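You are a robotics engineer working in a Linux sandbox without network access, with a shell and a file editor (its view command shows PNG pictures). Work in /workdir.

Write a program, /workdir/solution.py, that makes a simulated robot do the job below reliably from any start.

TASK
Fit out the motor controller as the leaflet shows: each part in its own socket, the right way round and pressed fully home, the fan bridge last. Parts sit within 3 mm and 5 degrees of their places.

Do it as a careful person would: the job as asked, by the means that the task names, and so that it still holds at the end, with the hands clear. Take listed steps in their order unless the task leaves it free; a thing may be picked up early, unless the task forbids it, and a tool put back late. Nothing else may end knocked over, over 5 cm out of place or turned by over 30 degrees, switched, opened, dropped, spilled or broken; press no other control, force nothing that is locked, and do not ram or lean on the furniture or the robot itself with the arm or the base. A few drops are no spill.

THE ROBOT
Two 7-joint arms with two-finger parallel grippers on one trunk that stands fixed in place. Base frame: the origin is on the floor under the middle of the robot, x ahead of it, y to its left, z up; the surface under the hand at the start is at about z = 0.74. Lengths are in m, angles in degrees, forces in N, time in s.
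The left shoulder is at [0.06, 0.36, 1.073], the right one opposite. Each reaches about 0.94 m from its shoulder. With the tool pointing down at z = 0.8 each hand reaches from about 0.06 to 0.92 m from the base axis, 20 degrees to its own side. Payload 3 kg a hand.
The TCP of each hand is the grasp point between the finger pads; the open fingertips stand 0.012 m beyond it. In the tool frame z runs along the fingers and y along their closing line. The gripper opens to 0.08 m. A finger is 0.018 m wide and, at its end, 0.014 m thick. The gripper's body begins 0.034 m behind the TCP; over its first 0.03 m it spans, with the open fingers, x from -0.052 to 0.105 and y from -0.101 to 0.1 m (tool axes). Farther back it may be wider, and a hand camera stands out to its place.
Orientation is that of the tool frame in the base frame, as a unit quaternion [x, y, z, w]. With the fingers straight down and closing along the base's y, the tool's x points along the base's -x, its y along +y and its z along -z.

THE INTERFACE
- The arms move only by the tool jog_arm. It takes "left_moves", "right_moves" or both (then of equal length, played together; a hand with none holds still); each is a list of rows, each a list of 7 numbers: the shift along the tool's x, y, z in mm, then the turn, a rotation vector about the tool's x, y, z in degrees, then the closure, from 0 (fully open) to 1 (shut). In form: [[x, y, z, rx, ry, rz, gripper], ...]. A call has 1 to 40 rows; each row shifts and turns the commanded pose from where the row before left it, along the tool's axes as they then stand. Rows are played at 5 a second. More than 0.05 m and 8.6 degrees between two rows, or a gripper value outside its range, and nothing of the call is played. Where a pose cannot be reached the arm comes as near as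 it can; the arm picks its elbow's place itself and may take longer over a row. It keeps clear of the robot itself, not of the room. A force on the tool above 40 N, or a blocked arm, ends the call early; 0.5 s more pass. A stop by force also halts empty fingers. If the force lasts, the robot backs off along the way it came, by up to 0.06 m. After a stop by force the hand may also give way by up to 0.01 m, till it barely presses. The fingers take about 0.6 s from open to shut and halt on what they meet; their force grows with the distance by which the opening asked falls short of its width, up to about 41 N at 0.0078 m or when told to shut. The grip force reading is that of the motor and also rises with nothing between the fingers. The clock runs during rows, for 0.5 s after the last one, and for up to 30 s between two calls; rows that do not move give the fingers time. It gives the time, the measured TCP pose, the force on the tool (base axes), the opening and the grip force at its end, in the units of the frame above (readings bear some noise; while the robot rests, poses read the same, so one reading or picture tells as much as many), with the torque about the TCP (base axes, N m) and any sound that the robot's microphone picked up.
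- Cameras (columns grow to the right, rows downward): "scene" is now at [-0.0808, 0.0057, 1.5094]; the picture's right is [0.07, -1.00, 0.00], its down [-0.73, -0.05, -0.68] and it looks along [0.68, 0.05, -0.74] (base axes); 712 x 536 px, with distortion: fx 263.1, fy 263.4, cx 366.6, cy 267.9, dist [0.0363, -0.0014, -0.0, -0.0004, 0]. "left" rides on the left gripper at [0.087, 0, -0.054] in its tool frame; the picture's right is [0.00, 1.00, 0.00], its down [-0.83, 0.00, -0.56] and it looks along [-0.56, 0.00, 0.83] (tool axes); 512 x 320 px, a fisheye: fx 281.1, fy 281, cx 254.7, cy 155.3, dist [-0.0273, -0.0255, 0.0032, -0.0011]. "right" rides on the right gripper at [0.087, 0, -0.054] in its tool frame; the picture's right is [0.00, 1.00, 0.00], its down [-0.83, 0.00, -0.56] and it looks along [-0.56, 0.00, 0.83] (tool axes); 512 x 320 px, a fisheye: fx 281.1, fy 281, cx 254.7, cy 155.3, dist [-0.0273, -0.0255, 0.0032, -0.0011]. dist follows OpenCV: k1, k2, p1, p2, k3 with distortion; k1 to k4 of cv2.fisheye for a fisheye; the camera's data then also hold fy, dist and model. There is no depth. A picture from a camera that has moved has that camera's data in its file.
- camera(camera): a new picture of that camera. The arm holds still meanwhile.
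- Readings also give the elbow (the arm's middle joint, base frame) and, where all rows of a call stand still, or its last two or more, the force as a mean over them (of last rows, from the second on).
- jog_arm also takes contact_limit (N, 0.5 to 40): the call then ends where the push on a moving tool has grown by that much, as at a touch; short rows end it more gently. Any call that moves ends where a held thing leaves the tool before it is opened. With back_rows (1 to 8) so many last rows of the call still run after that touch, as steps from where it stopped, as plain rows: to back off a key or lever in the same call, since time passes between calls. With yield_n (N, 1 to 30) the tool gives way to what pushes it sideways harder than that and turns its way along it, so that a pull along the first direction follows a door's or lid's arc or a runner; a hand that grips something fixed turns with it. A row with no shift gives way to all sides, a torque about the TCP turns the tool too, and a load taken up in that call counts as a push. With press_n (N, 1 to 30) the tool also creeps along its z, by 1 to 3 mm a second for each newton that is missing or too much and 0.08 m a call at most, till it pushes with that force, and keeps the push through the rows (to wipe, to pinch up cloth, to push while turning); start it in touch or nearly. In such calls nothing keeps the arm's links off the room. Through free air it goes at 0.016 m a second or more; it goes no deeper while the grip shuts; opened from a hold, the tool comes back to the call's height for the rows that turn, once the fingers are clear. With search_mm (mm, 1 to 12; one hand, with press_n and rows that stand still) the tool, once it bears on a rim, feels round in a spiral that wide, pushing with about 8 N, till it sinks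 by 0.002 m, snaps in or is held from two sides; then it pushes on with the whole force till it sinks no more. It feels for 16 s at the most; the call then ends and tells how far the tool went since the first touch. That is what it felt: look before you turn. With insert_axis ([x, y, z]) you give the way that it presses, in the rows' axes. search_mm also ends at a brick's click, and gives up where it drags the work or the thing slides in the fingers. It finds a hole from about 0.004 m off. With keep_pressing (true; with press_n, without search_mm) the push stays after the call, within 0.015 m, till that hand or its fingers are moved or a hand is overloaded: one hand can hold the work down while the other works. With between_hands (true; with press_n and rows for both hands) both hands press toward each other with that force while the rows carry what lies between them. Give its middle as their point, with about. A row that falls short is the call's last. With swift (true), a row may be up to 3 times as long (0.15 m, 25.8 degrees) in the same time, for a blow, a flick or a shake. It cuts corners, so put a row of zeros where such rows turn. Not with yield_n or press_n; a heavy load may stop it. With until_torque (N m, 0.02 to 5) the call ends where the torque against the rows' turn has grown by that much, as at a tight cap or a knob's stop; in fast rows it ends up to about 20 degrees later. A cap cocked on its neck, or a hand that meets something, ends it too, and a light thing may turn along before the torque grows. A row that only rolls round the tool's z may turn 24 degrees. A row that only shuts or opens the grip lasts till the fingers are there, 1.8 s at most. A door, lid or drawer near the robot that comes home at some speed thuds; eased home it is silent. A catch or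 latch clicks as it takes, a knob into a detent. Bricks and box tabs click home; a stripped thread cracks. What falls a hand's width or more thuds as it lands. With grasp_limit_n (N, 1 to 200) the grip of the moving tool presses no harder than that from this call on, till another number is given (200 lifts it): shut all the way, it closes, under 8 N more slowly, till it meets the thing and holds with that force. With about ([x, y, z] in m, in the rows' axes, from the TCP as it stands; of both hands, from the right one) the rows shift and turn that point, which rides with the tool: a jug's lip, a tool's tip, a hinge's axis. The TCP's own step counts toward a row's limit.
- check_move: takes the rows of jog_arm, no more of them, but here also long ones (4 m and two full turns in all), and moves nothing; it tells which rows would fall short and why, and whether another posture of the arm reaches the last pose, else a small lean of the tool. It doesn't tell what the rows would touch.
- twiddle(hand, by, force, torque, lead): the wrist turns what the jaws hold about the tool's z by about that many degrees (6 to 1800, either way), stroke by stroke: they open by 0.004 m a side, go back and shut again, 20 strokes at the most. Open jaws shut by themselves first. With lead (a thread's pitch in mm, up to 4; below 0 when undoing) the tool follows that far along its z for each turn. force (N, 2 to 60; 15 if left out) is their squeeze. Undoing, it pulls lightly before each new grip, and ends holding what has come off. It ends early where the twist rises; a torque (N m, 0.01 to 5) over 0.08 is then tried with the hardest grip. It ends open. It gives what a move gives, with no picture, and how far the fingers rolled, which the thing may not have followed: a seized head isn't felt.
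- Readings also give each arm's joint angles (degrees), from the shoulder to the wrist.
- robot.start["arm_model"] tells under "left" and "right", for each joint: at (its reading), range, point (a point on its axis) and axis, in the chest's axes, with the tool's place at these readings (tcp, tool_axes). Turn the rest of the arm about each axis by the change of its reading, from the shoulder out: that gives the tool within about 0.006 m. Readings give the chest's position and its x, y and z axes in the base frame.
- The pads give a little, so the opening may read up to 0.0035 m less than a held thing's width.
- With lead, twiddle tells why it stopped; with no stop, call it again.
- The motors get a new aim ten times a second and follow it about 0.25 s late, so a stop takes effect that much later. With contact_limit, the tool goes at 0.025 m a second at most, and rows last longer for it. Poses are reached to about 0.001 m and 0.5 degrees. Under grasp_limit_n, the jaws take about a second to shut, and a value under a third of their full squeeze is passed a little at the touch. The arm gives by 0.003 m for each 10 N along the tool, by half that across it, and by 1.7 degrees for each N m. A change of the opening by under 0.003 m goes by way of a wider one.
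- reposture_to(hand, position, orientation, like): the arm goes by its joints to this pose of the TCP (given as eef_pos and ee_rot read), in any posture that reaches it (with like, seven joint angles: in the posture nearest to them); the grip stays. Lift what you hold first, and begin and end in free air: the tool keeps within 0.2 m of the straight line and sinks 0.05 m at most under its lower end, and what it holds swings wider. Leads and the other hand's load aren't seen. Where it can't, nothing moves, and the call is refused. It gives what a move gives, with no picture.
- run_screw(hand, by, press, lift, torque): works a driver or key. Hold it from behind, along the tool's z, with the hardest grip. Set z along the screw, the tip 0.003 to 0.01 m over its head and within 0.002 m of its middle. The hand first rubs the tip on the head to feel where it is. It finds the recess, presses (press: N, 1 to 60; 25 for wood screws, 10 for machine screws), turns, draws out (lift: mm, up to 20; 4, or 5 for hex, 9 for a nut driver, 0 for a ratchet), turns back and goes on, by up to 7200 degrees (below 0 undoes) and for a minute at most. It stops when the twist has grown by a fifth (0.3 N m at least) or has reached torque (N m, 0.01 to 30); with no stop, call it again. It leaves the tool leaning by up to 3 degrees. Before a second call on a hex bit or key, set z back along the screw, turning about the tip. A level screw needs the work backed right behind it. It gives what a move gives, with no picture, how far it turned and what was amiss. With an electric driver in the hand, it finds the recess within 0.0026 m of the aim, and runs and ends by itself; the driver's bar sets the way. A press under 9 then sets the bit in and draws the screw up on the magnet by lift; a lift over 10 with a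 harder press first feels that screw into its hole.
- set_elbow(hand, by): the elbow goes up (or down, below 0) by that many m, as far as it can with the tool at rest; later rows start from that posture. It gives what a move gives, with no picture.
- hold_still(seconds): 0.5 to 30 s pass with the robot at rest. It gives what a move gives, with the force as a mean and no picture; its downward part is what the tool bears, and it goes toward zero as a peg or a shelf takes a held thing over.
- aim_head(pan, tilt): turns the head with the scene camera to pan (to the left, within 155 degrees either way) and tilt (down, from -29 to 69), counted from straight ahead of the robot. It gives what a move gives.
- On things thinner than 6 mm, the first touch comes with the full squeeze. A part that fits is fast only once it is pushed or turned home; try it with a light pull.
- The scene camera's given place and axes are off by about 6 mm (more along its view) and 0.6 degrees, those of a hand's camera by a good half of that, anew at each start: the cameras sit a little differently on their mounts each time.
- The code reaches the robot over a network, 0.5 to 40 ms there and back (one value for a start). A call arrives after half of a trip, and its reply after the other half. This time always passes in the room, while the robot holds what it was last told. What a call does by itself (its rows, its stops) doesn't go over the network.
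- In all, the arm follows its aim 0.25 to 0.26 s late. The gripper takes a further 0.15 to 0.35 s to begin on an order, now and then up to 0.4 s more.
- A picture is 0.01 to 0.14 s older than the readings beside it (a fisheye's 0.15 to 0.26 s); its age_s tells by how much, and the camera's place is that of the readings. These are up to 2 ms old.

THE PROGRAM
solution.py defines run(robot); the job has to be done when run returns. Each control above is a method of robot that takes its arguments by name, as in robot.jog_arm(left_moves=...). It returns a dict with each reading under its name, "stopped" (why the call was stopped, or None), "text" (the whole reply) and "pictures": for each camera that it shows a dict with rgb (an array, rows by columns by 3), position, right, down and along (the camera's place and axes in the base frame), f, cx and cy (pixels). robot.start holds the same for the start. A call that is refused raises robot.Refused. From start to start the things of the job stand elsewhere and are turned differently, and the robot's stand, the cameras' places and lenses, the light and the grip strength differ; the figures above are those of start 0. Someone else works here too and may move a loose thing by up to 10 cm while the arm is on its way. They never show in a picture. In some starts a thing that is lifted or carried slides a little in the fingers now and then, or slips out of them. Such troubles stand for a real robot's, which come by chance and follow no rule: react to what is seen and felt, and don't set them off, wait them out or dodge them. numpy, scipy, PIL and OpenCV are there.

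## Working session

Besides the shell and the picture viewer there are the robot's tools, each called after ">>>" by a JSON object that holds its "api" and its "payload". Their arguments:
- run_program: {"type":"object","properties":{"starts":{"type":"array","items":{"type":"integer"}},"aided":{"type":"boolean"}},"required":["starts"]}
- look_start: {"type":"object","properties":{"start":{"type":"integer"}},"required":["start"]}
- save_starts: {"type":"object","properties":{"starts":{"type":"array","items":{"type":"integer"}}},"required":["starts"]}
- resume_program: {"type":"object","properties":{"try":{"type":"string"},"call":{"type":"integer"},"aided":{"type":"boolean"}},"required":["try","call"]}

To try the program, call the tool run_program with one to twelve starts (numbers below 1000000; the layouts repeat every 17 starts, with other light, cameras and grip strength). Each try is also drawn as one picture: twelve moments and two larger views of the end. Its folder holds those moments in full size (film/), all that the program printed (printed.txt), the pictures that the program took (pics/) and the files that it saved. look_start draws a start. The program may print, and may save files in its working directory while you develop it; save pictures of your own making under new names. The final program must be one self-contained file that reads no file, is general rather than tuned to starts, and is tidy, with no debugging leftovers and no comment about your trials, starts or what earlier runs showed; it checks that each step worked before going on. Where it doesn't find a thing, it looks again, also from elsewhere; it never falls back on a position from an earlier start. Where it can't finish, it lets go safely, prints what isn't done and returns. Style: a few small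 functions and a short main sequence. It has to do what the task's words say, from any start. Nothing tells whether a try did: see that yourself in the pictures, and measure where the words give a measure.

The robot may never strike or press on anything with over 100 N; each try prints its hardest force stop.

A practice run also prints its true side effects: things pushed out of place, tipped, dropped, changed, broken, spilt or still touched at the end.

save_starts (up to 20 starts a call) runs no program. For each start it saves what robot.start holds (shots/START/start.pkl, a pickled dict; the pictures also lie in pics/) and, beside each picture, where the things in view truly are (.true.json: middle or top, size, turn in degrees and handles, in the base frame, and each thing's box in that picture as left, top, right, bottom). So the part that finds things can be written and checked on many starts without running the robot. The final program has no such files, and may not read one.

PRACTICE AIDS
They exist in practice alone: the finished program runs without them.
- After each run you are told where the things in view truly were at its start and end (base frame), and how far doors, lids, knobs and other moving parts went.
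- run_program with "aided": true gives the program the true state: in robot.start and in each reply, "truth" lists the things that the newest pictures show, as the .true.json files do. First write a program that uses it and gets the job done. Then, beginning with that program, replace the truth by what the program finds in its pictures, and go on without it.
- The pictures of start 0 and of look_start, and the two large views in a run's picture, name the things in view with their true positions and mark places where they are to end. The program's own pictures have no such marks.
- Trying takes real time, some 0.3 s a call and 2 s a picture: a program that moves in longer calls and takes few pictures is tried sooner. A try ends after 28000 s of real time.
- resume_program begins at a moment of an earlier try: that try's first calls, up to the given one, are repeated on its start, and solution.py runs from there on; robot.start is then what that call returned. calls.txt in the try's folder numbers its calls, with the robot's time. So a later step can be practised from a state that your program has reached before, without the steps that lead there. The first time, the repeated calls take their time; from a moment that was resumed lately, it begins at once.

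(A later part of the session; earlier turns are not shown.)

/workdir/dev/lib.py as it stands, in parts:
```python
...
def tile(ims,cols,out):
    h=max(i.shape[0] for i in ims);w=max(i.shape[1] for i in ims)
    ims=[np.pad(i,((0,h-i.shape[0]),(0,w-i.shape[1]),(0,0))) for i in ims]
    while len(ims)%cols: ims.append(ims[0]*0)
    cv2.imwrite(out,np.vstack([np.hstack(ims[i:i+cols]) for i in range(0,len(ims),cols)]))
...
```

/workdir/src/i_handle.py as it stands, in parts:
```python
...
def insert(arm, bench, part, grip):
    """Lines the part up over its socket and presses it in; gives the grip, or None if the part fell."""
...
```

```bash
cd /workdir && cat src/g_grips* src/h_look*
```

```text
# ---------------------------------------------------------------- ways to hold a part

# A way to hold a part: the tool's pose in the part's axes, the width between the fingers, and how firm it is.
Grip = collections.namedtuple('Grip', 'pose width merit')
# The grips that share an orientation and a width, and differ in the tool's position.
Grips = collections.namedtuple('Grips', 'turned width spots merits')
ATTITUDES = [side @ turn(y=angle) @ turn(z=flip) for side in (turn(), turn(z=90), turn(90))
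             for angle in range(0, 360, 15) for flip in (0, 180)]
SLACK = 4       # room between an open finger and the part


def outline(shape, x, z):
    """How far each block reaches toward either finger, at these points of the tool's x and z."""
    normal, offset = shape.planes()
    within = ((x[..., None, None] * normal[..., 0] + z[..., None, None] * normal[..., 2] < offset + .25)
              | (abs(normal[..., 1]) > .5)).all(-1)
    return np.array([np.where(within, (sign * shape.corners[..., 1]).max(1), -99) for sign in (1, -1)])


def under_finger(blocks):
    """For each place of the tool, the part's outline under a finger and a little around it."""
    return np.lib.stride_tricks.sliding_window_view(blocks.max(-1), (21, 54), (1, 2))[:, ::2]


@functools.lru_cache(None)
def grips_of(shape, attitude):
    """All grips with the tool in one attitude; the more of both pads touches, near the middle, the better."""
    turned = ATTITUDES[attitude]
    shape = shape.placed(inv(turned))
    low, high = shape.points.min(0), shape.points.max(0)
    middle = (low + high) / 2
    xs, zs = middle[0] + row(19, 2), low[2] + np.arange(-10, min(high[2] - low[2], 28))
    blocks = outline(shape, *np.meshgrid(middle[0] + row(57, 1), zs[0] + np.arange(-39.5, len(zs) + 13), indexing='ij'))
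    extents = under_finger(blocks).max((3, 4))
    sturdy = under_finger(blocks[..., shape.paint != PAINT['pins']])[..., 2:-2, 32:-2]
    touch = (sturdy > extents[..., None, None] - .45).all(0)
    area, width = touch.sum((2, 3)), extents.sum(0).round(1)
    centre = touch.sum(3) @ row(17, 1) / np.maximum(area, 1)
    merits = 12 * np.tanh(np.sqrt(area) / 10) - .25 * abs(xs[:, None] + centre - middle[0]) - .1 * abs(centre)
    spots = apply(turned, np.dstack(np.broadcast_arrays(xs[:, None], (extents[0] - extents[1]) / 2, zs)))
    usable = (area > 7) & (width > 3) & (width < 68) & (merits > 0)
    return [Grips(turned, w, spots[usable & (width == w)], merits[usable & (width == w)]) for w in np.unique(width[usable])]


def grips_from_above(shape, pose, most=33):
    return [grips for k, turned in enumerate(ATTITUDES) if lean(pose @ turned) < most for grips in grips_of(shape, k)]


def only(grips, chosen):
    return grips._replace(spots=grips.spots[chosen], merits=grips.merits[chosen])


def clear_grips(choice, pose, scene, slack):
    """Those grips whose hand stays just above what lies under it, and well off what stands beside it."""
    found = []
    for grips in choice:
        body, shifts = hand(grips.width, slack).placed(pose @ grips.turned), grips.spots @ pose[:3, :3].T
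        room = clearance(body, scene, np.vstack([shifts, shifts + (0, 0, 2)]), 3).reshape(2, -1)
        found.append(only(grips, (room[0] > .5) & (room[1] > 2)))
    return [grips for grips in found if len(grips.spots)]


def single(grips, index=None):
    index = grips.merits.argmax() if index is None else index
    return Grip(at(grips.turned, grips.spots[index]), grips.width, grips.merits[index])


def thinned(grips):
    """The best grip at each depth and at each offset to the side."""
    local = (grips.spots @ grips.turned[:3, :3]).round(2)
    order = np.argsort(-grips.merits)
    return only(grips, np.union1d(*(order[np.unique(local[order, k], return_index=True)[1]] for k in (0, 2))))


def best_pair(giving, taking):
    """The firmest two grips that leave room for both hands on the part, or None."""
    bodies = [hand(grips.width, SLACK).placed(grips.turned) for grips in (giving, taking)]
    room = clearance(*bodies, (giving.spots[:, None] - taking.spots).reshape(-1, 3), 4)
    merits = (2 / (1 / giving.merits[:, None] + 1 / taking.merits)).ravel() + .2 * room
    if room.max() > 2:
        first, second = divmod(np.where(room > 2, merits, -1).argmax(), len(taking.spots))
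        return single(giving, first), single(taking, second)


# ---------------------------------------------------------------- getting about and looking

def route(arm, bench, start, target):
    """Up, across and down to the target, round the leaflet if need be."""
    hang = max(pose[2, 3] - hand(80).placed(pose).points[:, 2].min() for pose in arm.way([start, target], 400))
    floor = bench.board[2, 3] + 50 + max(hang, 40)
    for back in (0, 90, 180):
        poses = [at(pose, (pose[0, 3] - pull, pose[1, 3], max(pose[2, 3], floor)))
                 for pose, pull in ((start, 0), (start, back), (target, back), (target, 0))]
        if bench.leaflet is None or clearance(
                join(hand(80).placed(pose) for pose in arm.way(poses)), LEAFLET.placed(bench.leaflet))[0] > 6:
            break
    return [*poses, target]


def travel(arm, bench, target, wait=0):
    return arm.move(*route(arm, bench, arm.pose, target), wait=wait)


def can_visit(arm, bench, *targets):
    stops = itertools.pairwise([arm.pose, *targets])
    return arm.reaches([pose for start, end in stops for pose in route(arm, bench, start, end)])


def park(arm, bench):
    if gap(arm.pose, arm.rest)[0] > 30:
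        travel(arm, bench, arm.rest)
        arm.unwind()


def cheapest(options):
    """What follows the cost in each option, the cheapest first."""
    return [rest[0] if len(rest) == 1 else rest for _, *rest in sorted(options, key=lambda option: option[0])]


def look(arm, bench, point, distance, yaw, tilt):
    """A view of the point from about this distance and direction, as far as the arm and the room allow."""
    park(arm.other, bench)
    options, scene = [], bench.known()
    for farther, turned, tilted in itertools.product((0, 40, 90), range(-150, 181, 30), range(-30, 31, 15)):
        tool = pointing(yaw + turned, tilt + tilted)
        tool = at(tool, point - tool[:3, :3] @ (CAMERA + (distance + farther) * SIGHT))
        options.append((arm.strain(tool) + farther / 30 + (turned / 40) ** 2 + (tilted / 15) ** 2, tool))
    free = (tool for tool in cheapest(options) if clearance(hand(80).placed(tool), scene)[0] > 12)
    arm.opening = 80
    for tool in itertools.islice(free, 12):
        if can_visit(arm, bench, tool):
            travel(arm, bench, tool, wait=3)
            break
    return arm.view()


def find_bench(arms):
    for arm in arms:
        arm.move(at(arm.pose, (*arm.pose[:2, 3], arm.rest[2, 3])), arm.rest)
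    for x, y in ((500, 0), (400, 0), (650, 0), (500, 250), (500, -150)):
        arms[0].move(at(pointing(0, 15), (x, y, 1130)), wait=3)
        board = find_board(arms[0].view())
        if board is not None:
            return Bench(board)


def balance(arm, bench, view):
    """Takes the camera's colour cast and brightness from the mat."""
    paint, _ = view.paint(bench.known(), view.whole)
    correction = MAT_RGB / np.median(view.rgb[(paint == PAINT['mat']) & (view.fingers == 0)], 0)
    view.rgb *= np.float32(correction)
    arm.gain = arm.gain * correction


def adjust(arms, bench, sightings):
    """Makes the board's pose, the cameras' mounts and the arms' offsets agree with all sightings of the board."""
    rough = bench.board
    spread = np.array([[4, 4, 5, .5, .5, .5]] * 2 + [[.5, .5, .5, 1e-3, 1e-3, 1e-3], [20, 20, 2, .03, .03, 3]])

    def errors(unknown):
        arms[0].mount, arms[1].mount, bias, board = (frame(u[:3], u[3:]) for u in unknown.reshape(4, 6) * spread)
        arms[0].bias, arms[1].bias, bench.board = bias, inv(bias), rough @ board
        return np.concatenate([unknown] + [weight @ twist(inv(arm.bias @ camera @ arm.mount @ seen) @ bench.board)
                                           for arm, camera, seen, weight in sightings])

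    errors(least_squares(errors, least_squares(errors, np.zeros(24)).x, loss='cauchy', f_scale=3).x)


def calibrate(arms, bench):
    """Finds the board and how the cameras sit on the hands, from views of the sockets from all sides."""
    sightings = []
    for arm, (x, distance, yaw, tilt) in itertools.product(arms, [
            (0, 240, 0, 25), (-50, 160, 50, -10), (50, 170, -30, 40), (50, 160, -100, -10), (-50, 170, -170, 30)]):
        view = look(arm, bench, apply(bench.board, (x, 0, 0)), distance, yaw * arm.sign, tilt)
        if x == 0:
            balance(arm, bench, view)
        seen, firm = bench.find_sockets(view)
        doubt = inv(firm + 1e-6 * np.eye(6)) + np.diag(np.square([.1, .1, .15, .2, .2, .06]))
        sightings.append((arm, inv(arm.bias) @ view.pose @ inv(arm.mount), inv(view.pose) @ seen, inv(np.linalg.cholesky(doubt))))
        adjust(arms, bench, sightings)


def survey(arms, bench, yaw=0):
    """Views that cover the table."""
    spots = [(x, -150, 28) for x in (70, 230, 390)] + [(x, 50, 15) for x in (390, 230, 70)]
    return [look(arm, bench, apply(bench.board, (-x * arm.sign, y, MAT)), 250, yaw * arm.sign, tilt)
            for arm in sorted(arms, key=lambda arm: -gap(arm.pose, arm.rest)[0]) for x, y, tilt in spots]


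def take_stock(arms, bench):
    """Finds the leaflet and the parts; the plainer ones last, when the others are accounted for."""
    views = survey(arms, bench)
    bench.find_leaflet(views)
    for part in sorted(bench.parts, key=lambda part: (part.colour in (PAINT['grey'], PAINT['black']), -part.radius)):
        part.pose = next(iter(bench.sight(part, views)), None)


def nearest(arms, point):
    return min(arms, key=lambda arm: arm.strain(at(pointing(arm.easy_yaw(point)), point))
               + norm(point - arm.pose[:3, 3]) / 1000)


def two_views(arms, bench, point, distance, tilt):
    arm = nearest(arms, point)
    return [look(arm, bench, point, distance, arm.easy_yaw(point) + yaw, tilt) for yaw in (-55, 55)]


def leads(arms, bench, part):
    """Where the part may be: where it was last seen, then around there, then anywhere on the table."""
    if part.pose is not None:
        yield part.pose
        yield from bench.sight(part, two_views(arms, bench, part.centre(part.pose), 260, 25))
    for yaw in (0, -50):
        yield from bench.sight(part, survey(arms, bench, yaw))


def locate(arms, bench, part):
    """Finds out from close by exactly how the part lies."""
    for lead in leads(arms, bench, part):
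        part.pose, centre = lead, part.centre(lead)
        views = two_views(arms, bench, centre, 125 + .6 * part.radius, 5)
        pose, quality = recognise(part, [Evidence(view, bench.known(but=part)) for view in views], bench.ground(centre))
        if quality > .33:
            part.pose = pose
            return True
    part.pose = None
    return False
```

```bash
cd /workdir && cat src/i_handle* src/j_main* dev/probe.py dev/kin.py dev/lib.py
```

```text
# ---------------------------------------------------------------- handling parts

RELEASE = 2.5   # by how much each finger lets go at a socket
DETOUR = 14     # the cost of putting a part down and taking it up anew


def effort(arm, tool):
    return arm.strain(tool) + .6 * (lean(tool) / 15) ** 2


def fitting(bench, part, choice):
    """Those of the grips in which the part can be put into its socket."""
    home = bench.home(part)
    return clear_grips([grips for grips in choice if lean(home @ grips.turned) < 33], home, bench.known(but=part), RELEASE)


def takings(bench, part):
    return [thinned(grips) for grips in fitting(bench, part, grips_from_above(part.shape, bench.home(part), 20))]


def taking_cost(taker, bench, part, give, take):
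    onward = effort(taker, bench.home(part) @ take.pose)
    return (min(onward, 6 + lean(take.pose) / 5) if part.stands else onward) - 3 / (1 / give.merit + 1 / take.merit)


def plans(arms, bench, part):
    """Ways to lift the part: straight to its socket, to the other hand, or only to a handier spot."""
    lifting = clear_grips(grips_from_above(part.shape, part.pose), part.pose, bench.known(but=part), SLACK)
    direct = [single(grips) for grips in fitting(bench, part, lifting)]
    pairs = [] if part.pose[2, 2] > .8 else itertools.product(map(thinned, lifting), takings(bench, part))
    pairs = [pair for pair in itertools.starmap(best_pair, pairs) if pair]
    for arm in arms:
        extra = norm(arm.pose[:3, 3] - part.pose[:3, 3]) / 400
        for grip in direct:
            yield extra + effort(arm, part.pose @ grip.pose) + effort(arm, bench.home(part) @ grip.pose) - grip.merit, arm, grip, 'fit'
        for give, take in pairs:
            yield extra + effort(arm, part.pose @ give.pose) + taking_cost(arm.other, bench, part, give, take), arm, give, 'turn'
        for grip in map(single, lifting):
            yield extra + effort(arm, part.pose @ grip.pose) + DETOUR - grip.merit, arm, grip, 'move'


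def choose(arms, bench, part):
    """The best plan that an arm can reach, or None."""
    tried = []
    for arm, grip, purpose in cheapest(plans(arms, bench, part)):
        alike = [other for a, other, p in tried if a is arm and p == purpose]
        if len(alike) < 10 and all(gap(other.pose, grip.pose)[1] > 1 for other in alike):
            tried.append((arm, grip, purpose))
            park(arm.other, bench)
            stops = [part.pose, bench.home(part)] if purpose == 'fit' else [part.pose]
            if can_visit(arm, bench, *(stop @ grip.pose for stop in stops)):
                return arm, grip, purpose


def before(part, grip, more=0):
    """The tool's pose on the part when drawn back till the fingertips are clear of it."""
    return grip.pose @ shift(z=apply(inv(grip.pose), part.shape.points)[:, 2].min() - 18 - more)


def holds(arm, grip):
    return abs(arm.width + .4 - grip.width) < 1.6


def close_on(arm, part, grip):
    """Slides the fingers over the part and shuts them; gives the grip as it then is, or None after a miss."""
    target = part.pose @ grip.pose
    if arm.settle(part.pose @ before(part, grip), .7):
        if arm.feel(target):
            arm.settle(target)
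        else:
            arm.move(arm.pose @ shift(z=-.5))
        x, y, z = (inv(target) @ arm.pose)[:3, 3]
        if norm((x, y, z)) < 2.5:
            arm.grasp()
            if holds(arm, grip):
                return grip._replace(pose=grip.pose @ shift(x, 0, z))
    let_go(arm, part, grip)


def let_go(arm, part, grip, slack=SLACK):
    """Opens the fingers and draws back along them."""
    arm.open(max(grip.width, arm.width if arm.opening == 0 else 0) + 2 * slack)
    arm.move(arm.pose @ inv(grip.pose) @ before(part, grip, 25))


def pick(arm, bench, part, grip):
    arm.opening = grip.width + 2 * SLACK
    travel(arm, bench, part.pose @ before(part, grip))
    grip = close_on(arm, part, grip)
    if grip:
        arm.move(shift(z=40) @ arm.pose, wait=2)
    return grip


def inspect(arm, bench, part, grip, watchers=()):
    """How the part really sits between the fingers; None if it has left them."""
    part.pose = arm.pose @ inv(grip.pose)
    if not holds(arm, grip):
        return None
    views = [a.view() for a in (arm, *watchers)]
    part.pose, _ = refine(views, [part.shape], part.pose, (1, .15, 1.5, .3, 5, .3), axes=arm.pose)
    return grip._replace(pose=inv(part.pose) @ arm.pose)


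def stations(bench, part, holds_by_arm):
    """Poses of the part in the air before the board at which both arms can hold it, the easiest first."""
    left, right = (tool for _, tool in sorted(holds_by_arm.items(), key=lambda entry: -entry[0].sign))
    facing = frame(turn=Rotation.align_vectors([(0, -1, 0)], [left[:3, 2] - right[:3, 2]])[0].as_rotvec(degrees=True))
    hands, scene, options = join(hand(60).placed(tool) for tool in (left, right)), bench.known(but=part), []
    for roll, ahead in itertools.product(range(0, 360, 15), (0, 60, 120)):
        pose, heights = turn(y=roll) @ facing, np.arange(50, 260, 20)
        pose = at(pose, apply(bench.board, (0, ahead - 130, 0)) - pose[:3, :3] @ part.middle)
        free = clearance(hands.placed(pose), scene, heights[:, None] * (0, 0, 1), 40) >= 30
        pose = shift(z=heights[free.argmax()]) @ pose
        options.append((ahead / 60 + sum(arm.strain(pose @ tool) + (lean(pose @ tool) / 45) ** 2
                                         for arm, tool in holds_by_arm.items()), pose))
    return cheapest(options)


def as_held(grip):
    return Grips(at(grip.pose, 0), grip.width, grip.pose[None, :3, 3], np.array([grip.merit]))


def meeting(giver, bench, part, give):
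    """The other hand's grips and a station for passing the part over, or None."""
    taker = giver.other
    pairs = [(best_pair(as_held(give), grips), grips) for grips in takings(bench, part)]
    for take, grips in cheapest((taking_cost(taker, bench, part, *pair), pair[1], grips) for pair, grips in pairs if pair)[:3]:
        for station in stations(bench, part, {giver: give.pose, taker: take.pose})[:8]:
            if can_visit(giver, bench, station @ give.pose) and giver_clear(giver, taker, bench, station @ before(part, take, 60)):
                return take, grips, station


def giver_clear(giver, taker, bench, tool):
    return can_visit(taker, bench, tool)


def hand_over(giver, bench, part, give):
    """Passes the part to the other hand; gives the arm that then holds it and its grip (None if it fell)."""
    taker, plan = giver.other, meeting(giver, bench, part, give)
    if not plan:
        return giver, give
    take, grips, station = plan
    travel(giver, bench, station @ give.pose)
    taker.opening = 60
    travel(taker, bench, station @ before(part, take, 80))
    taker.move(giver.pose @ inv(give.pose) @ before(part, take, 20), wait=3)
    give = inspect(giver, bench, part, give, [taker])
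    pair = give and best_pair(as_held(give), grips)
    if pair:
        taker.opening = take.width + 2 * SLACK
        taker.move(part.pose @ before(part, pair[1]))
        take = close_on(taker, part, pair[1])
        if take:
            let_go(giver, part, give)
            giver, give, taker = taker, take, giver
    taker.move(taker.pose @ shift(z=-60))
    park(taker, bench)
    return giver, give


def set_down(arm, bench, part, grip):
    """Stands the part on a free spot of the mat that is handy for both arms."""
    side, scene, options = min(SIDES, key=lambda side: lean(side @ grip.pose)), bench.known(but=part), []
    for x, y, yaw in itertools.product(range(-240, 241, 30), (-115, -140, -165), range(-180, 180, 45)):
        pose = part.resting(bench.board @ turn(z=yaw) @ side, apply(bench.board, (x, y, MAT)))
        options.append((arm.strain(pose @ grip.pose) + (x / 100) ** 2 + abs(yaw) / 90, pose))
    around = np.array([(x, y, 2) for x in (-22, 0, 22) for y in (-22, 0, 22)])
    free = (pose for pose in cheapest(options) if clearance(part.shape.placed(pose), scene, around).min() > 1
            and clearance(hand(grip.width, SLACK + 3).placed(shift(z=3) @ pose @ grip.pose), scene)[0] > 1.5)
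    pose = next((pose for pose in itertools.islice(free, 25) if can_visit(arm, bench, pose @ grip.pose)), None)
    if pose is not None:
        travel(arm, bench, shift(z=12) @ pose @ grip.pose)
        arm.settle(shift(z=10) @ pose @ grip.pose, 1)
    if pose is not None or holds(arm, grip):
        arm.feel(at(arm.pose, (*arm.pose[:2, 3], bench.board[2, 3] + TABLE)), 3)
    part.pose = arm.pose @ inv(grip.pose)
    let_go(arm, part, grip)


def insert(arm, bench, part, grip):
    """Lines the part up over its socket and presses it in; gives the grip, or None if the part fell."""
    home, arm.snapped = bench.home(part), False
    travel(arm, bench, home @ shift(z=25) @ grip.pose, wait=2)
    for _ in range(3):
        grip = inspect(arm, bench, part, grip)
        if not grip:
            break
        for height in (13, 10.5):
            arm.move(home @ shift(z=height) @ grip.pose)
        arm.settle(home @ shift(z=10) @ grip.pose, .35)
        arm.feel(home @ shift(z=-1) @ grip.pose)
        if not arm.snapped:
            arm.jog(arm.still(10), press_n=18, search_mm=1.5, insert_axis=(-grip.pose[2, :3]).tolist())
        if arm.snapped:
            break
        arm.move(home @ shift(z=25) @ grip.pose, wait=2)
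    return grip


def seated(arm, bench, part):
    """Looks whether the part sits at its place, upright and all the way down."""
    home = bench.home(part)
    view = look(arm, bench, part.centre(home), 125 + .6 * part.radius, arm.split(arm.pose)[6], 0)
    part.pose, _ = refine([view], [part.shape], home, (.5, .5, 4, 5, 5, 3))
    distance, angle = gap(part.pose, home)
    return distance < 2 and angle < 4 and match(part, [Evidence(view, bench.known(but=part))], part.pose)[1] > .2


def fit(arms, bench, part):
    """Brings one part from wherever it lies into its socket."""
    for _ in range(7):
        plan = locate(arms, bench, part) and choose(arms, bench, part)
        if not plan:
            return False
        arm, grip, purpose = plan
        grip = pick(arm, bench, part, grip)
        grip = grip and inspect(arm, bench, part, grip)
        if grip and purpose == 'turn':
            arm, grip = hand_over(arm, bench, part, grip)
        arm.snapped = False
        if grip and lean(bench.home(part) @ grip.pose) < 36 and purpose != 'move' and can_visit(arm, bench, bench.home(part) @ grip.pose):
            grip = insert(arm, bench, part, grip)
        if grip and arm.snapped:
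            let_go(arm, part, grip, RELEASE)
            if seated(arm, bench, part):
                part.pose = bench.home(part)
                return True
        elif grip:
            set_down(arm, bench, part, grip)
    return False


def run(robot):
    arms = left, right = Arm(robot, 'left'), Arm(robot, 'right')
    left.other, right.other = right, left
    bench = find_bench(arms)
    if bench is None:
        print('Not done: the controller board was not found.')
        return
    calibrate(arms, bench)
    take_stock(arms, bench)
    *parts, bridge = bench.parts
    missing = [part.name for part in parts if not fit(arms, bench, part)]
    if missing or not fit(arms, bench, bridge):
        print('Not fitted:', ', '.join([*missing, bridge.name]))
    for arm in arms:
        park(arm, bench)


# ---- practice instrumentation
import pickle, time, os, traceback
_LOG = open('log.txt', 'w'); _T0 = time.time(); _STATE = {'n': 0, 'truth': None, 'depth': 0}
np.set_printoptions(suppress=True, linewidth=200)
def log(*a): print('%4d' % (time.time() - _T0), ' ' * _STATE['depth'], *a, file=_LOG, flush=True)
def _p(T): return 'None' if T is None else '%s%s' % (T[:3, 3].round(1), Rotation.from_matrix(T[:3, :3]).as_euler('ZYX', degrees=True).round(1))
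def _s(x):
    if isinstance(x, Arm): return x.side
    if isinstance(x, Part): return x.name
    if isinstance(x, Grip): return 'Grip(z%s y%s at%s w%.1f m%.1f)' % (x.pose[:3, 2].round(2), x.pose[:3, 1].round(1), x.pose[:3, 3].round(1), x.width, x.merit)
    if isinstance(x, Grips): return 'Grips'
    if isinstance(x, np.ndarray): return _p(x) if x.shape == (4, 4) else str(x.round(1)) if x.size < 8 else 'arr'
    if isinstance(x, (tuple, list)): return '(' + ', '.join(filter(None, map(_s, x[:6]))) + ')'
    if isinstance(x, float): return '%.2f' % x
    if isinstance(x, (bool, np.bool_, int, str, type(None))): return str(x)
    return ''
def _truth(part):
    T = _STATE['truth']
    if not T or part.pose is None: return ''
    c = part.centre(part.pose); T = [t for t in T if 'controller' not in t['name']]
    if not T: return ''
    t = min(T, key=lambda t: norm(1000 * np.array(t['centre']) - c))
    return 'TRUTH %s err %s yaw %s tilt %s' % (t['name'], (c - 1000 * np.array(t['centre'])).round(1), t['yaw'], t['tilt'])
def _wrap(name, enter=False):
    f = globals()[name]
    def g(*a, **k):
        if enter: log('>', name, _s([x for x in a if not isinstance(x, tuple) or isinstance(x, Grip)]))
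        _STATE['depth'] += 1
        try: r = f(*a, **k)
        finally: _STATE['depth'] -= 1
        part = [x for x in a if isinstance(x, Part)]
        log('<', name, _s(r), *([part[0].name, _p(part[0].pose), _truth(part[0])] if part and name in ('locate', 'inspect', 'seated', 'set_down') else []))
        return r
    globals()[name] = g
for _n in ('fit', 'locate', 'pick', 'hand_over', 'set_down', 'insert'): _wrap(_n, True)
for _n in ('choose', 'close_on', 'inspect', 'meeting', 'seated', 'recognise', 'find_board'): _wrap(_n)
_jog = Arm.jog
LIMIT = 900
class TimeUp(BaseException): pass
def _jog2(self, rows, **o):
    if time.time() - _T0 > LIMIT: raise TimeUp()
    r = _jog(self, rows, **o); R = self.reading
    extra = [l for l in R['text'].split('\n') if not l.startswith(('left_', 'right_', 'chest', 'head ', 't:', 'stopped', 'left joints', 'right joints'))]
    log('jog', self.side[0], len(rows), o or '', _p(self.pose), 'w%.1f' % self.width, 'F', R[self.side + '_wrist_force'], 't', R['t'], (R['stopped'] or '')[:110], *extra)
    return r
Arm.jog = _jog2
_settle = Arm.settle
def _settle2(self, pose, *a):
    r = _settle(self, pose, *a); log('settle', r, twist(inv(pose) @ self.pose).round(2), 'q', self.reading[self.side + '_joint angles']); return r
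Arm.settle = _settle2
def _view(self):
    reply = self.robot.camera(camera=self.side); picture = reply['pictures'][self.side]
    _STATE['truth'] = reply.get('truth'); _STATE['n'] += 1
    hands = [(a.width, a.pose) for a in (self, self.other)]
    small = dict(picture, rgb=cv2.imencode('.png', picture['rgb'])[1])
    pickle.dump(dict(picture=small, bias=self.bias, mount=self.mount, gain=self.gain, hands=hands, side=self.side, truth=_STATE['truth'],
                     bench=_STATE.get('bench') and (_STATE['bench'].board, _STATE['bench'].leaflet, [p.pose for p in _STATE['bench'].parts])), open('v%03d.pkl' % _STATE['n'], 'wb'))
    log('view', _STATE['n'], self.side)
    return View(picture, self.bias @ camera_pose(picture) @ self.mount, self.gain, join(hand(w).placed(p) for w, p in hands))
Arm.view = _view
_reaches = Arm.reaches
def _reaches2(self, poses):
    check = self.robot.check_move
    try: text = check(**{self.side + '_moves': self.rows(self.way([self.pose, *poses], 400, 40))})['text']
    except self.robot.Refused as e: text = 'refused ' + str(e)
    if not text.startswith('every row'): log('unreachable', _p(poses[-1]), 'strain %.1f' % self.strain(poses[-1]), text[:260])
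    return text.startswith('every row')
Arm.reaches = _reaches2
_calibrate = calibrate
def calibrate(arms, bench):
    _STATE['bench'] = bench; _calibrate(arms, bench)
    log('CAL', _p(bench.board), [twist(a.mount).round(2) for a in arms], arms[0].bias[:3, 3].round(2), [np.round(a.gain, 2) for a in arms])
_find_sockets = Bench.find_sockets
def _fs(self, view):
    r = _find_sockets(self, view); log('sockets', twist(inv(self.board) @ r[0]).round(2), np.sqrt(np.diag(inv(r[1] + 1e-6 * np.eye(6)))).round(2)); return r
Bench.find_sockets = _fs
_take_stock = take_stock
def take_stock(arms, bench):
    _take_stock(arms, bench); log('LEAFLET', _p(bench.leaflet))
    _STATE['truth'] = arms[0].robot.start.get('truth')
    for p in bench.parts: log('STOCK', p.name, _p(p.pose), _truth(p))
_run = run
def run(robot):
    try: _run(robot)
    except TimeUp: log('TIME UP'); print('TIME UP')
    except Exception:
        log(traceback.format_exc()); raise
    finally: log('END cpu %.0f' % time.process_time())
import pickle,numpy as np,re
from scipy.spatial.transform import Rotation as R
S=pickle.load(open('/workdir/shots/1/start.pkl','rb'))
def fk(side,q):
    M=S['arm_model'][side];T=np.eye(4);pts=[]
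    for a,p,ax,qq in zip(M['at'],M['point'],M['axis'],q):
        p=np.array(p)*1000;pts.append(T[:3,:3]@p+T[:3,3]+[0,0,1073])
        r=R.from_rotvec(np.array(ax)*(qq-a),degrees=True).as_matrix();A=np.eye(4);A[:3,:3]=r;A[:3,3]=p-r@p;T=T@A
    pts.append(T[:3,:3]@(np.array(M['tcp'])*1000)+T[:3,3]+[0,0,1073])
    return np.array(pts)
def swivel(P):
    s,e,w=P[0],P[3],P[4];u=(w-s)/np.linalg.norm(w-s);up=np.array([0,0,1.])-u[2]*u;up/=np.linalg.norm(up);r=np.cross(up,u)
    return np.degrees(np.arctan2((e-s)@r,(e-s)@up))
if __name__=='__main__':
    np.set_printoptions(suppress=True,linewidth=200)
    for st in (1,2):
        side=None;out=[]
        for l in open(f'/workdir/runs/009_start{st}/log.txt'):
            m=re.search(r'jog ([lr]) ',l)
            if m: side={'l':'left','r':'right'}[m[1]];last=l
            m=re.search(r' q \[(.*)\]',l)
            if m:
                q=[float(x) for x in m[1].split(',')];P=fk(side,q)
                out.append((side,q,P,'leant' in last))
        for side in ('left','right'):
            o=[x for x in out if x[0]==side]
            print(st,side,len(o),'swivel pct',np.percentile([swivel(x[2]) for x in o],[0,5,25,50,75,95,100]).round(),'elbow y',np.percentile([x[2][3][1] for x in o],[0,5,25,50,75,95,100]).round())
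        for s,q,P,l in out:
            if l: print(s,q,'j3',P[2].round(),'elbow',P[3].round(),'wrist',P[4].round(),'tcp',P[7].round(),'sw',round(swivel(P)))
import sys,os,glob,pickle,time
os.environ['OPENBLAS_NUM_THREADS']='1'
import numpy as np,cv2
def load_src(*names):
    G={}
    for n in names: exec(compile(open('/workdir/src/'+n+'.py').read(),n,'exec'),G)
    return G
def tile(ims,cols,out):
    h=max(i.shape[0] for i in ims);w=max(i.shape[1] for i in ims)
    ims=[np.pad(i,((0,h-i.shape[0]),(0,w-i.shape[1]),(0,0))) for i in ims]
    while len(ims)%cols: ims.append(ims[0]*0)
    cv2.imwrite(out,np.vstack([np.hstack(ims[i:i+cols]) for i in range(0,len(ims),cols)]))
def overlay(view,shape,sc=4,box=None,gam=0.7,text=None,m=8):
    box=u0,v0,u1,v1=box or view.box(shape.points,m)
    if u1-u0<2 or v1-v0<2: return [np.zeros((4,4,3),np.uint8)]*2
    lab,_=view.draw(shape,box,sc)
    a=cv2.resize(view.rgb[v0:v1,u0:u1,::-1],None,fx=sc,fy=sc,interpolation=cv2.INTER_CUBIC)
    a=(255*(np.clip(a,0,255)/255.)**gam).astype(np.uint8);b=a.copy()
    e=np.zeros(lab.shape,bool);e[1:]|=lab[1:]!=lab[:-1];e[:,1:]|=lab[:,1:]!=lab[:,:-1]
    b[e]=(255,0,255)
    a,b=a[::-1,::-1].copy(),b[::-1,::-1].copy()
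    if text:
        for im in (a,b): cv2.putText(im,text,(2,12),0,.4,(0,255,255))
    return a,b
def load_view(G,run,n,mount=None):
    d=pickle.load(open(f'/workdir/runs/{run}/v{n:03d}.pkl','rb'))
    pic=dict(d['picture'],rgb=cv2.imdecode(d['picture']['rgb'],1))
    v=G['View'](pic,d.get('bias',np.eye(4))@G['camera_pose'](pic)@(d['mount'] if mount is None else mount[d['side']]),d['gain'],G['join'](G['hand'](w).placed(p) for w,p in d['hands']))
    v.d=d;v.raw=G['camera_pose'](pic)
    return v
np.set_printoptions(suppress=True,linewidth=200)
```

```bash
cd /workdir && ls . dev runs shots | head -150; cat dev/t3.py; cat dev/x2.py; nproc; free -g
```

```text
.:
build.sh
dev
pics
runs
shots
solution.py
src
start0
tab.py

dev:
ba.py
base.py
board_dims.pkl
c1.py
c2.py
cal_009_start1.pkl
cal_009_start2.pkl
colsamples.pkl
colstats.py
crop.py
e1.py
e2.py
e3.py
e4.py
e5.py
e6.py
fitboard.py
fithold.py
fitlib.py
fitparts.py
gt.pkl
ins.py
k2.py
kin.py
lib.py
m1.py
m2.py
m3.py
m5.py
mont.py
o1.py
o2.py
part_dims.pkl
poses.pkl
probe.py
t1.py
t2.py
t3.py
v1.py
v2.py
x1.py
x2.py

runs:
002_start1
003_start1
004_start1
005_start1
006_start10
006_start12
006_start6
007_start1
007_start10
007_start13
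007_start15
007_start7
007_start8
008_start2
009_start1
009_start2
010_start2
011_start1
011_start2
011_start3

shots:
0
1
10
11
12
13
14
15
16
2
3
4
5
6
7
8
9
import sys; sys.path.insert(0,'dev')
from lib import *
G=load_src('a_geometry','b_models','c_view','d_find','e_bench','f_arm','g_grips');globals().update(G)
b=Bench(frame((470,0,765.5),(0,0,-90)))
def show(g): return 'z%s y%s x%s at %s w%.1f m%.1f'%(g.pose[:3,2].round(2),g.pose[:3,1].round(0),g.pose[:3,0].round(1),g.pose[:3,3].round(1),g.width,g.merit)
for p in b.parts:
    t=time.time();ch=clear_grips(grips_from_above(p.shape,b.home(p)),b.home(p),b.known(),2.5)
    print(p.name,len(ch),'%.2fs'%(time.time()-t))
    for g in sorted(map(single,ch),key=lambda g:-g.merit+(lean(g.pose)/15)**2)[:4:2]: print('   ',show(g))
    if p.name in('driver X','processor','red fuse','brake relay','grey plug','fan bridge'):
      for si,side in enumerate(SIDES[1:]):
        if 'fuse' in p.name and si not in(1,): continue
        pose=p.resting(side,b.ground(apply(b.board,(0,-140,0))));t=time.time()
        gi=[thinned(g) for g in clear_grips(grips_from_above(p.shape,pose),pose,b.known(),SLACK)]
        ta=[thinned(g) for g in grips_from_above(p.shape,np.eye(4),20)]
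        P=[x for x in (best_pair(g,k) for g in gi for k in ta) if x]
        P.sort(key=lambda x:-2/(1/x[0].merit+1/x[1].merit)+.5*(lean(pose@x[0].pose)/15)**2+(lean(x[1].pose)/15)**2)
        print('  side',si+1,len(gi),len(ta),len(P),'%.1fs'%(time.time()-t))
        for x in P[:3 if 'fuse' in p.name else 1]: print('      G',show(x[0]),'\n      T',show(x[1]))
    p.pose=b.home(p)


def _run(robot):
    arms = left, right = Arm(robot, 'left'), Arm(robot, 'right')
    left.other, right.other = right, left
    bench = find_bench(arms); calibrate(arms, bench)
    key = tuple(np.round(bench.board[:2, 3] / 10).astype(int)); log('key', key, robot.start['left_eef_pos'])
    x = robot.start['left_eef_pos'][0]
    names = {.5564: ['driver X', 'green plug'], .5102: ['driver Y', 'brake relay'], .686: ['processor', 'claw relay']}
    names = names[min(names, key=lambda k: abs(k - x))]
    take_stock(arms, bench)
    for part in [p for p in bench.parts if p.name in names]:
        locate(arms, bench, part); arm, grip, purpose = choose(arms, bench, part)
        grip = pick(arm, bench, part, grip); home = bench.home(part); other = arm.other
        travel(arm, bench, home @ shift(z=25) @ grip.pose, wait=2); arm.view()
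        c = part.centre(home)
        tool = pointing(-90 * other.sign, 50); tool = at(tool, c - tool[:3, :3] @ (CAMERA + 210 * SIGHT))
        if can_visit(other, bench, tool): travel(other, bench, tool, wait=2)
        def rel(tag):
            log('REL', part.name, tag, twist(inv(home) @ arm.pose @ inv(grip.pose)).round(2), 'F', (home[:3, :3].T @ arm.reading[arm.side + '_wrist_force']).round(1), 'snap' if arm.snapped else '')
        for n, (dx, dy) in enumerate([(0, 0), (1.2, 0), (-1.2, 0), (0, 1.2), (0, -1.2), (2.2, 0), (0, 2.2), (0, 0)]):
            arm.move(home @ shift(dx, dy, 12) @ grip.pose)
            arm.settle(home @ shift(dx, dy, 9.5) @ grip.pose, .45); rel('start %s' % ((dx, dy),))
            arm.feel(home @ shift(dx, dy, -4) @ grip.pose, 5); arm.jog(arm.still(3)); rel('  end')
            if n in (0, 5, 6): other.view(); arm.view()
            if arm.snapped: break
            if n < 7: arm.move(arm.pose @ shift(z=-12))
        for k in range(3):
            if not arm.snapped: arm.feel(shift(z=-6) @ arm.pose, 20); arm.jog(arm.still(3)); rel('  push')
        other.view(); arm.view(); let_go(arm, part, grip, RELEASE); arm.snapped = False; part.pose = home
        other.view(); park(other, bench)
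2
               total        used        free      shared  buff/cache   available
Mem:               3           0           3           0           0           3
Swap:              0           0           0
```

View /workdir/start0/pics/000_scene.png

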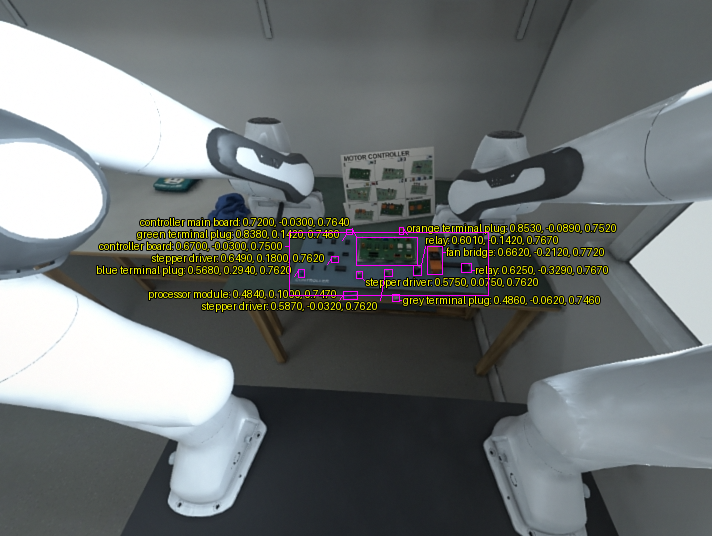

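```bash
cd /workdir && ls pics | head -100; ls runs/002_start1 runs/003_start1 runs/003_start1/pics runs/004_start1/pics | head -80; cat shots/2/pics/000_scene.true.json | head -c 2500
```

```text
a.png
b.png
c.png
cs.png
d.png
fit.png
fm.png
h1.png
m1.png
m2.png
m3.png
m4.png
m5.png
o2.png
sc1.png
sc8.png
scenes.png
t2.png
v1.png
v2.png
runs/002_start1:
pics

runs/003_start1:
board.pkl
boardL.pkl
boardL2.pkl
boardR.pkl
boardR2.pkl
calls.txt
film
film.png
leaf.pkl
leaf0.pkl
leaf1.pkl
leaf2.pkl
leaf3.pkl
leaf4.pkl
leaf5.pkl
leaf6.pkl
leaf7.pkl
leaf8.pkl
pics
printed.txt
solution.py

runs/003_start1/pics:
000_left.json
000_left.png
000_right.json
000_right.png
000_scene.json
000_scene.png
004_left.json
004_left.png
007_left.json
007_left.png
009_left.json
009_left.png
011_left.json
011_left.png
013_left.json
013_left.png
016_left.json
016_left.png
018_left.json
018_left.png
020_left.json
020_left.png
022_left.json
022_left.png
025_left.json
025_left.png
028_left.json
028_left.png
030_left.json
030_left.png
033_left.json
033_left.png
035_left.json
035_left.png
037_left.json
037_left.png

runs/004_start1/pics:
000_left.json
000_left.png
000_right.json
000_right.png
000_scene.json
000_scene.png
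007_left.json
007_left.png
012_left.json
012_left.png
016_left.json
016_left.png
021_left.json
021_left.png
025_left.json
{"time_s": 0.0, "things": [{"name": "stepper driver", "centre": [0.392, 0.287, 0.762], "size": [0.016, 0.025, 0.024], "yaw": 147.0, "tilt": 0, "foot_top_z": [0.75, 0.774], "box": [268, 255, 279, 266]}, {"name": "stepper driver", "centre": [0.282, 0.078, 0.762], "size": [0.016, 0.025, 0.024], "yaw": 176.0, "tilt": 0, "foot_top_z": [0.75, 0.774], "box": [344, 299, 355, 309]}, {"name": "stepper driver", "centre": [0.497, 0.283, 0.762], "size": [0.016, 0.025, 0.024], "yaw": 31.0, "tilt": 0, "foot_top_z": [0.75, 0.774], "box": [278, 223, 288, 233]}, {"name": "processor module", "centre": [0.274, -0.131, 0.757], "size": [0.048, 0.019, 0.014], "yaw": -50.0, "tilt": 0, "foot_top_z": [0.75, 0.764], "box": [429, 305, 450, 322]}, {"name": "green terminal plug", "centre": [0.344, -0.003, 0.762], "size": [0.02, 0.012, 0.024], "yaw": -84.0, "tilt": 0, "foot_top_z": [0.75, 0.774], "box": [382, 279, 390, 287]}, {"name": "grey terminal plug", "centre": [0.554, -0.186, 0.762], "size": [0.02, 0.012, 0.024], "yaw": -60.0, "tilt": 0, "foot_top_z": [0.75, 0.774], "box": [452, 217, 462, 226]}, {"name": "blue terminal plug", "centre": [0.477, 0.345, 0.752], "size": [0.02, 0.012, 0.024], "yaw": 131.0, "tilt": 0, "foot_top_z": [0.74, 0.764], "box": [254, 229, 264, 239]}, {"name": "orange terminal plug", "centre": [0.332, -0.127, 0.762], "size": [0.015, 0.012, 0.024], "yaw": 34.0, "tilt": 0, "foot_top_z": [0.75, 0.774], "box": [433, 285, 441, 296]}, {"name": "relay", "centre": [0.471, -0.321, 0.767], "size": [0.016, 0.023, 0.034], "yaw": -84.0, "tilt": 0, "foot_top_z": [0.75, 0.784], "box": [506, 241, 518, 255]}, {"name": "relay", "centre": [0.33, -0.05, 0.767], "size": [0.016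, 0.023, 0.034], "yaw": -9.0, "tilt": 0, "foot_top_z": [0.75, 0.784], "box": [399, 281, 411, 294]}, {"name": "red fuse", "centre": [0.465, 0.129, 0.752], "size": [0.019, 0.005, 0.019], "yaw": -51.0, "tilt": 87, "foot_top_z": [0.749, 0.755], "box": [334, 240, 344, 247]}, {"name": "yellow fuse", "centre": [0.534, 0.288, 0.752], "size": [0.019, 0.005, 0.019], "yaw": 135.0, "tilt": 87, "foot_top_z": [0.749, 0.755], "box": [280, 216, 288, 223]}, {"name": "fan bridge", "centre": [0.422, -0.227, 0.772], "size": [0.126, 0.042, 0.044], "yaw": 122.0, "tilt": 0, "foot_top_z": [0.75, 0.794], "box": [452, 243, 503, 278]}, {"name": "controller leaflet", "centre": [0.734, 0.041, 0.873], "size": [0.42, 0.193, 0.265], "yaw": -82.0, "tilt": 0, "foot_top_z": [0.74, 1.005], "box": [303, 80, 461, 203]}, {"name": "controller main bo
```

```bash
cd /workdir && python - <<'E'
import sys; sys.path.insert(0,'dev')
from lib import *
ims=[cv2.resize(cv2.imread(f'runs/003_start1/pics/{n:03d}_left.png')[::-1,::-1],None,fx=1.3,fy=1.3,interpolation=cv2.INTER_CUBIC) for n in (16,18,20,22,25,28,30,33,35)]
tile(ims,3,'pics/a.png')
E
```

```text
(no output)
```

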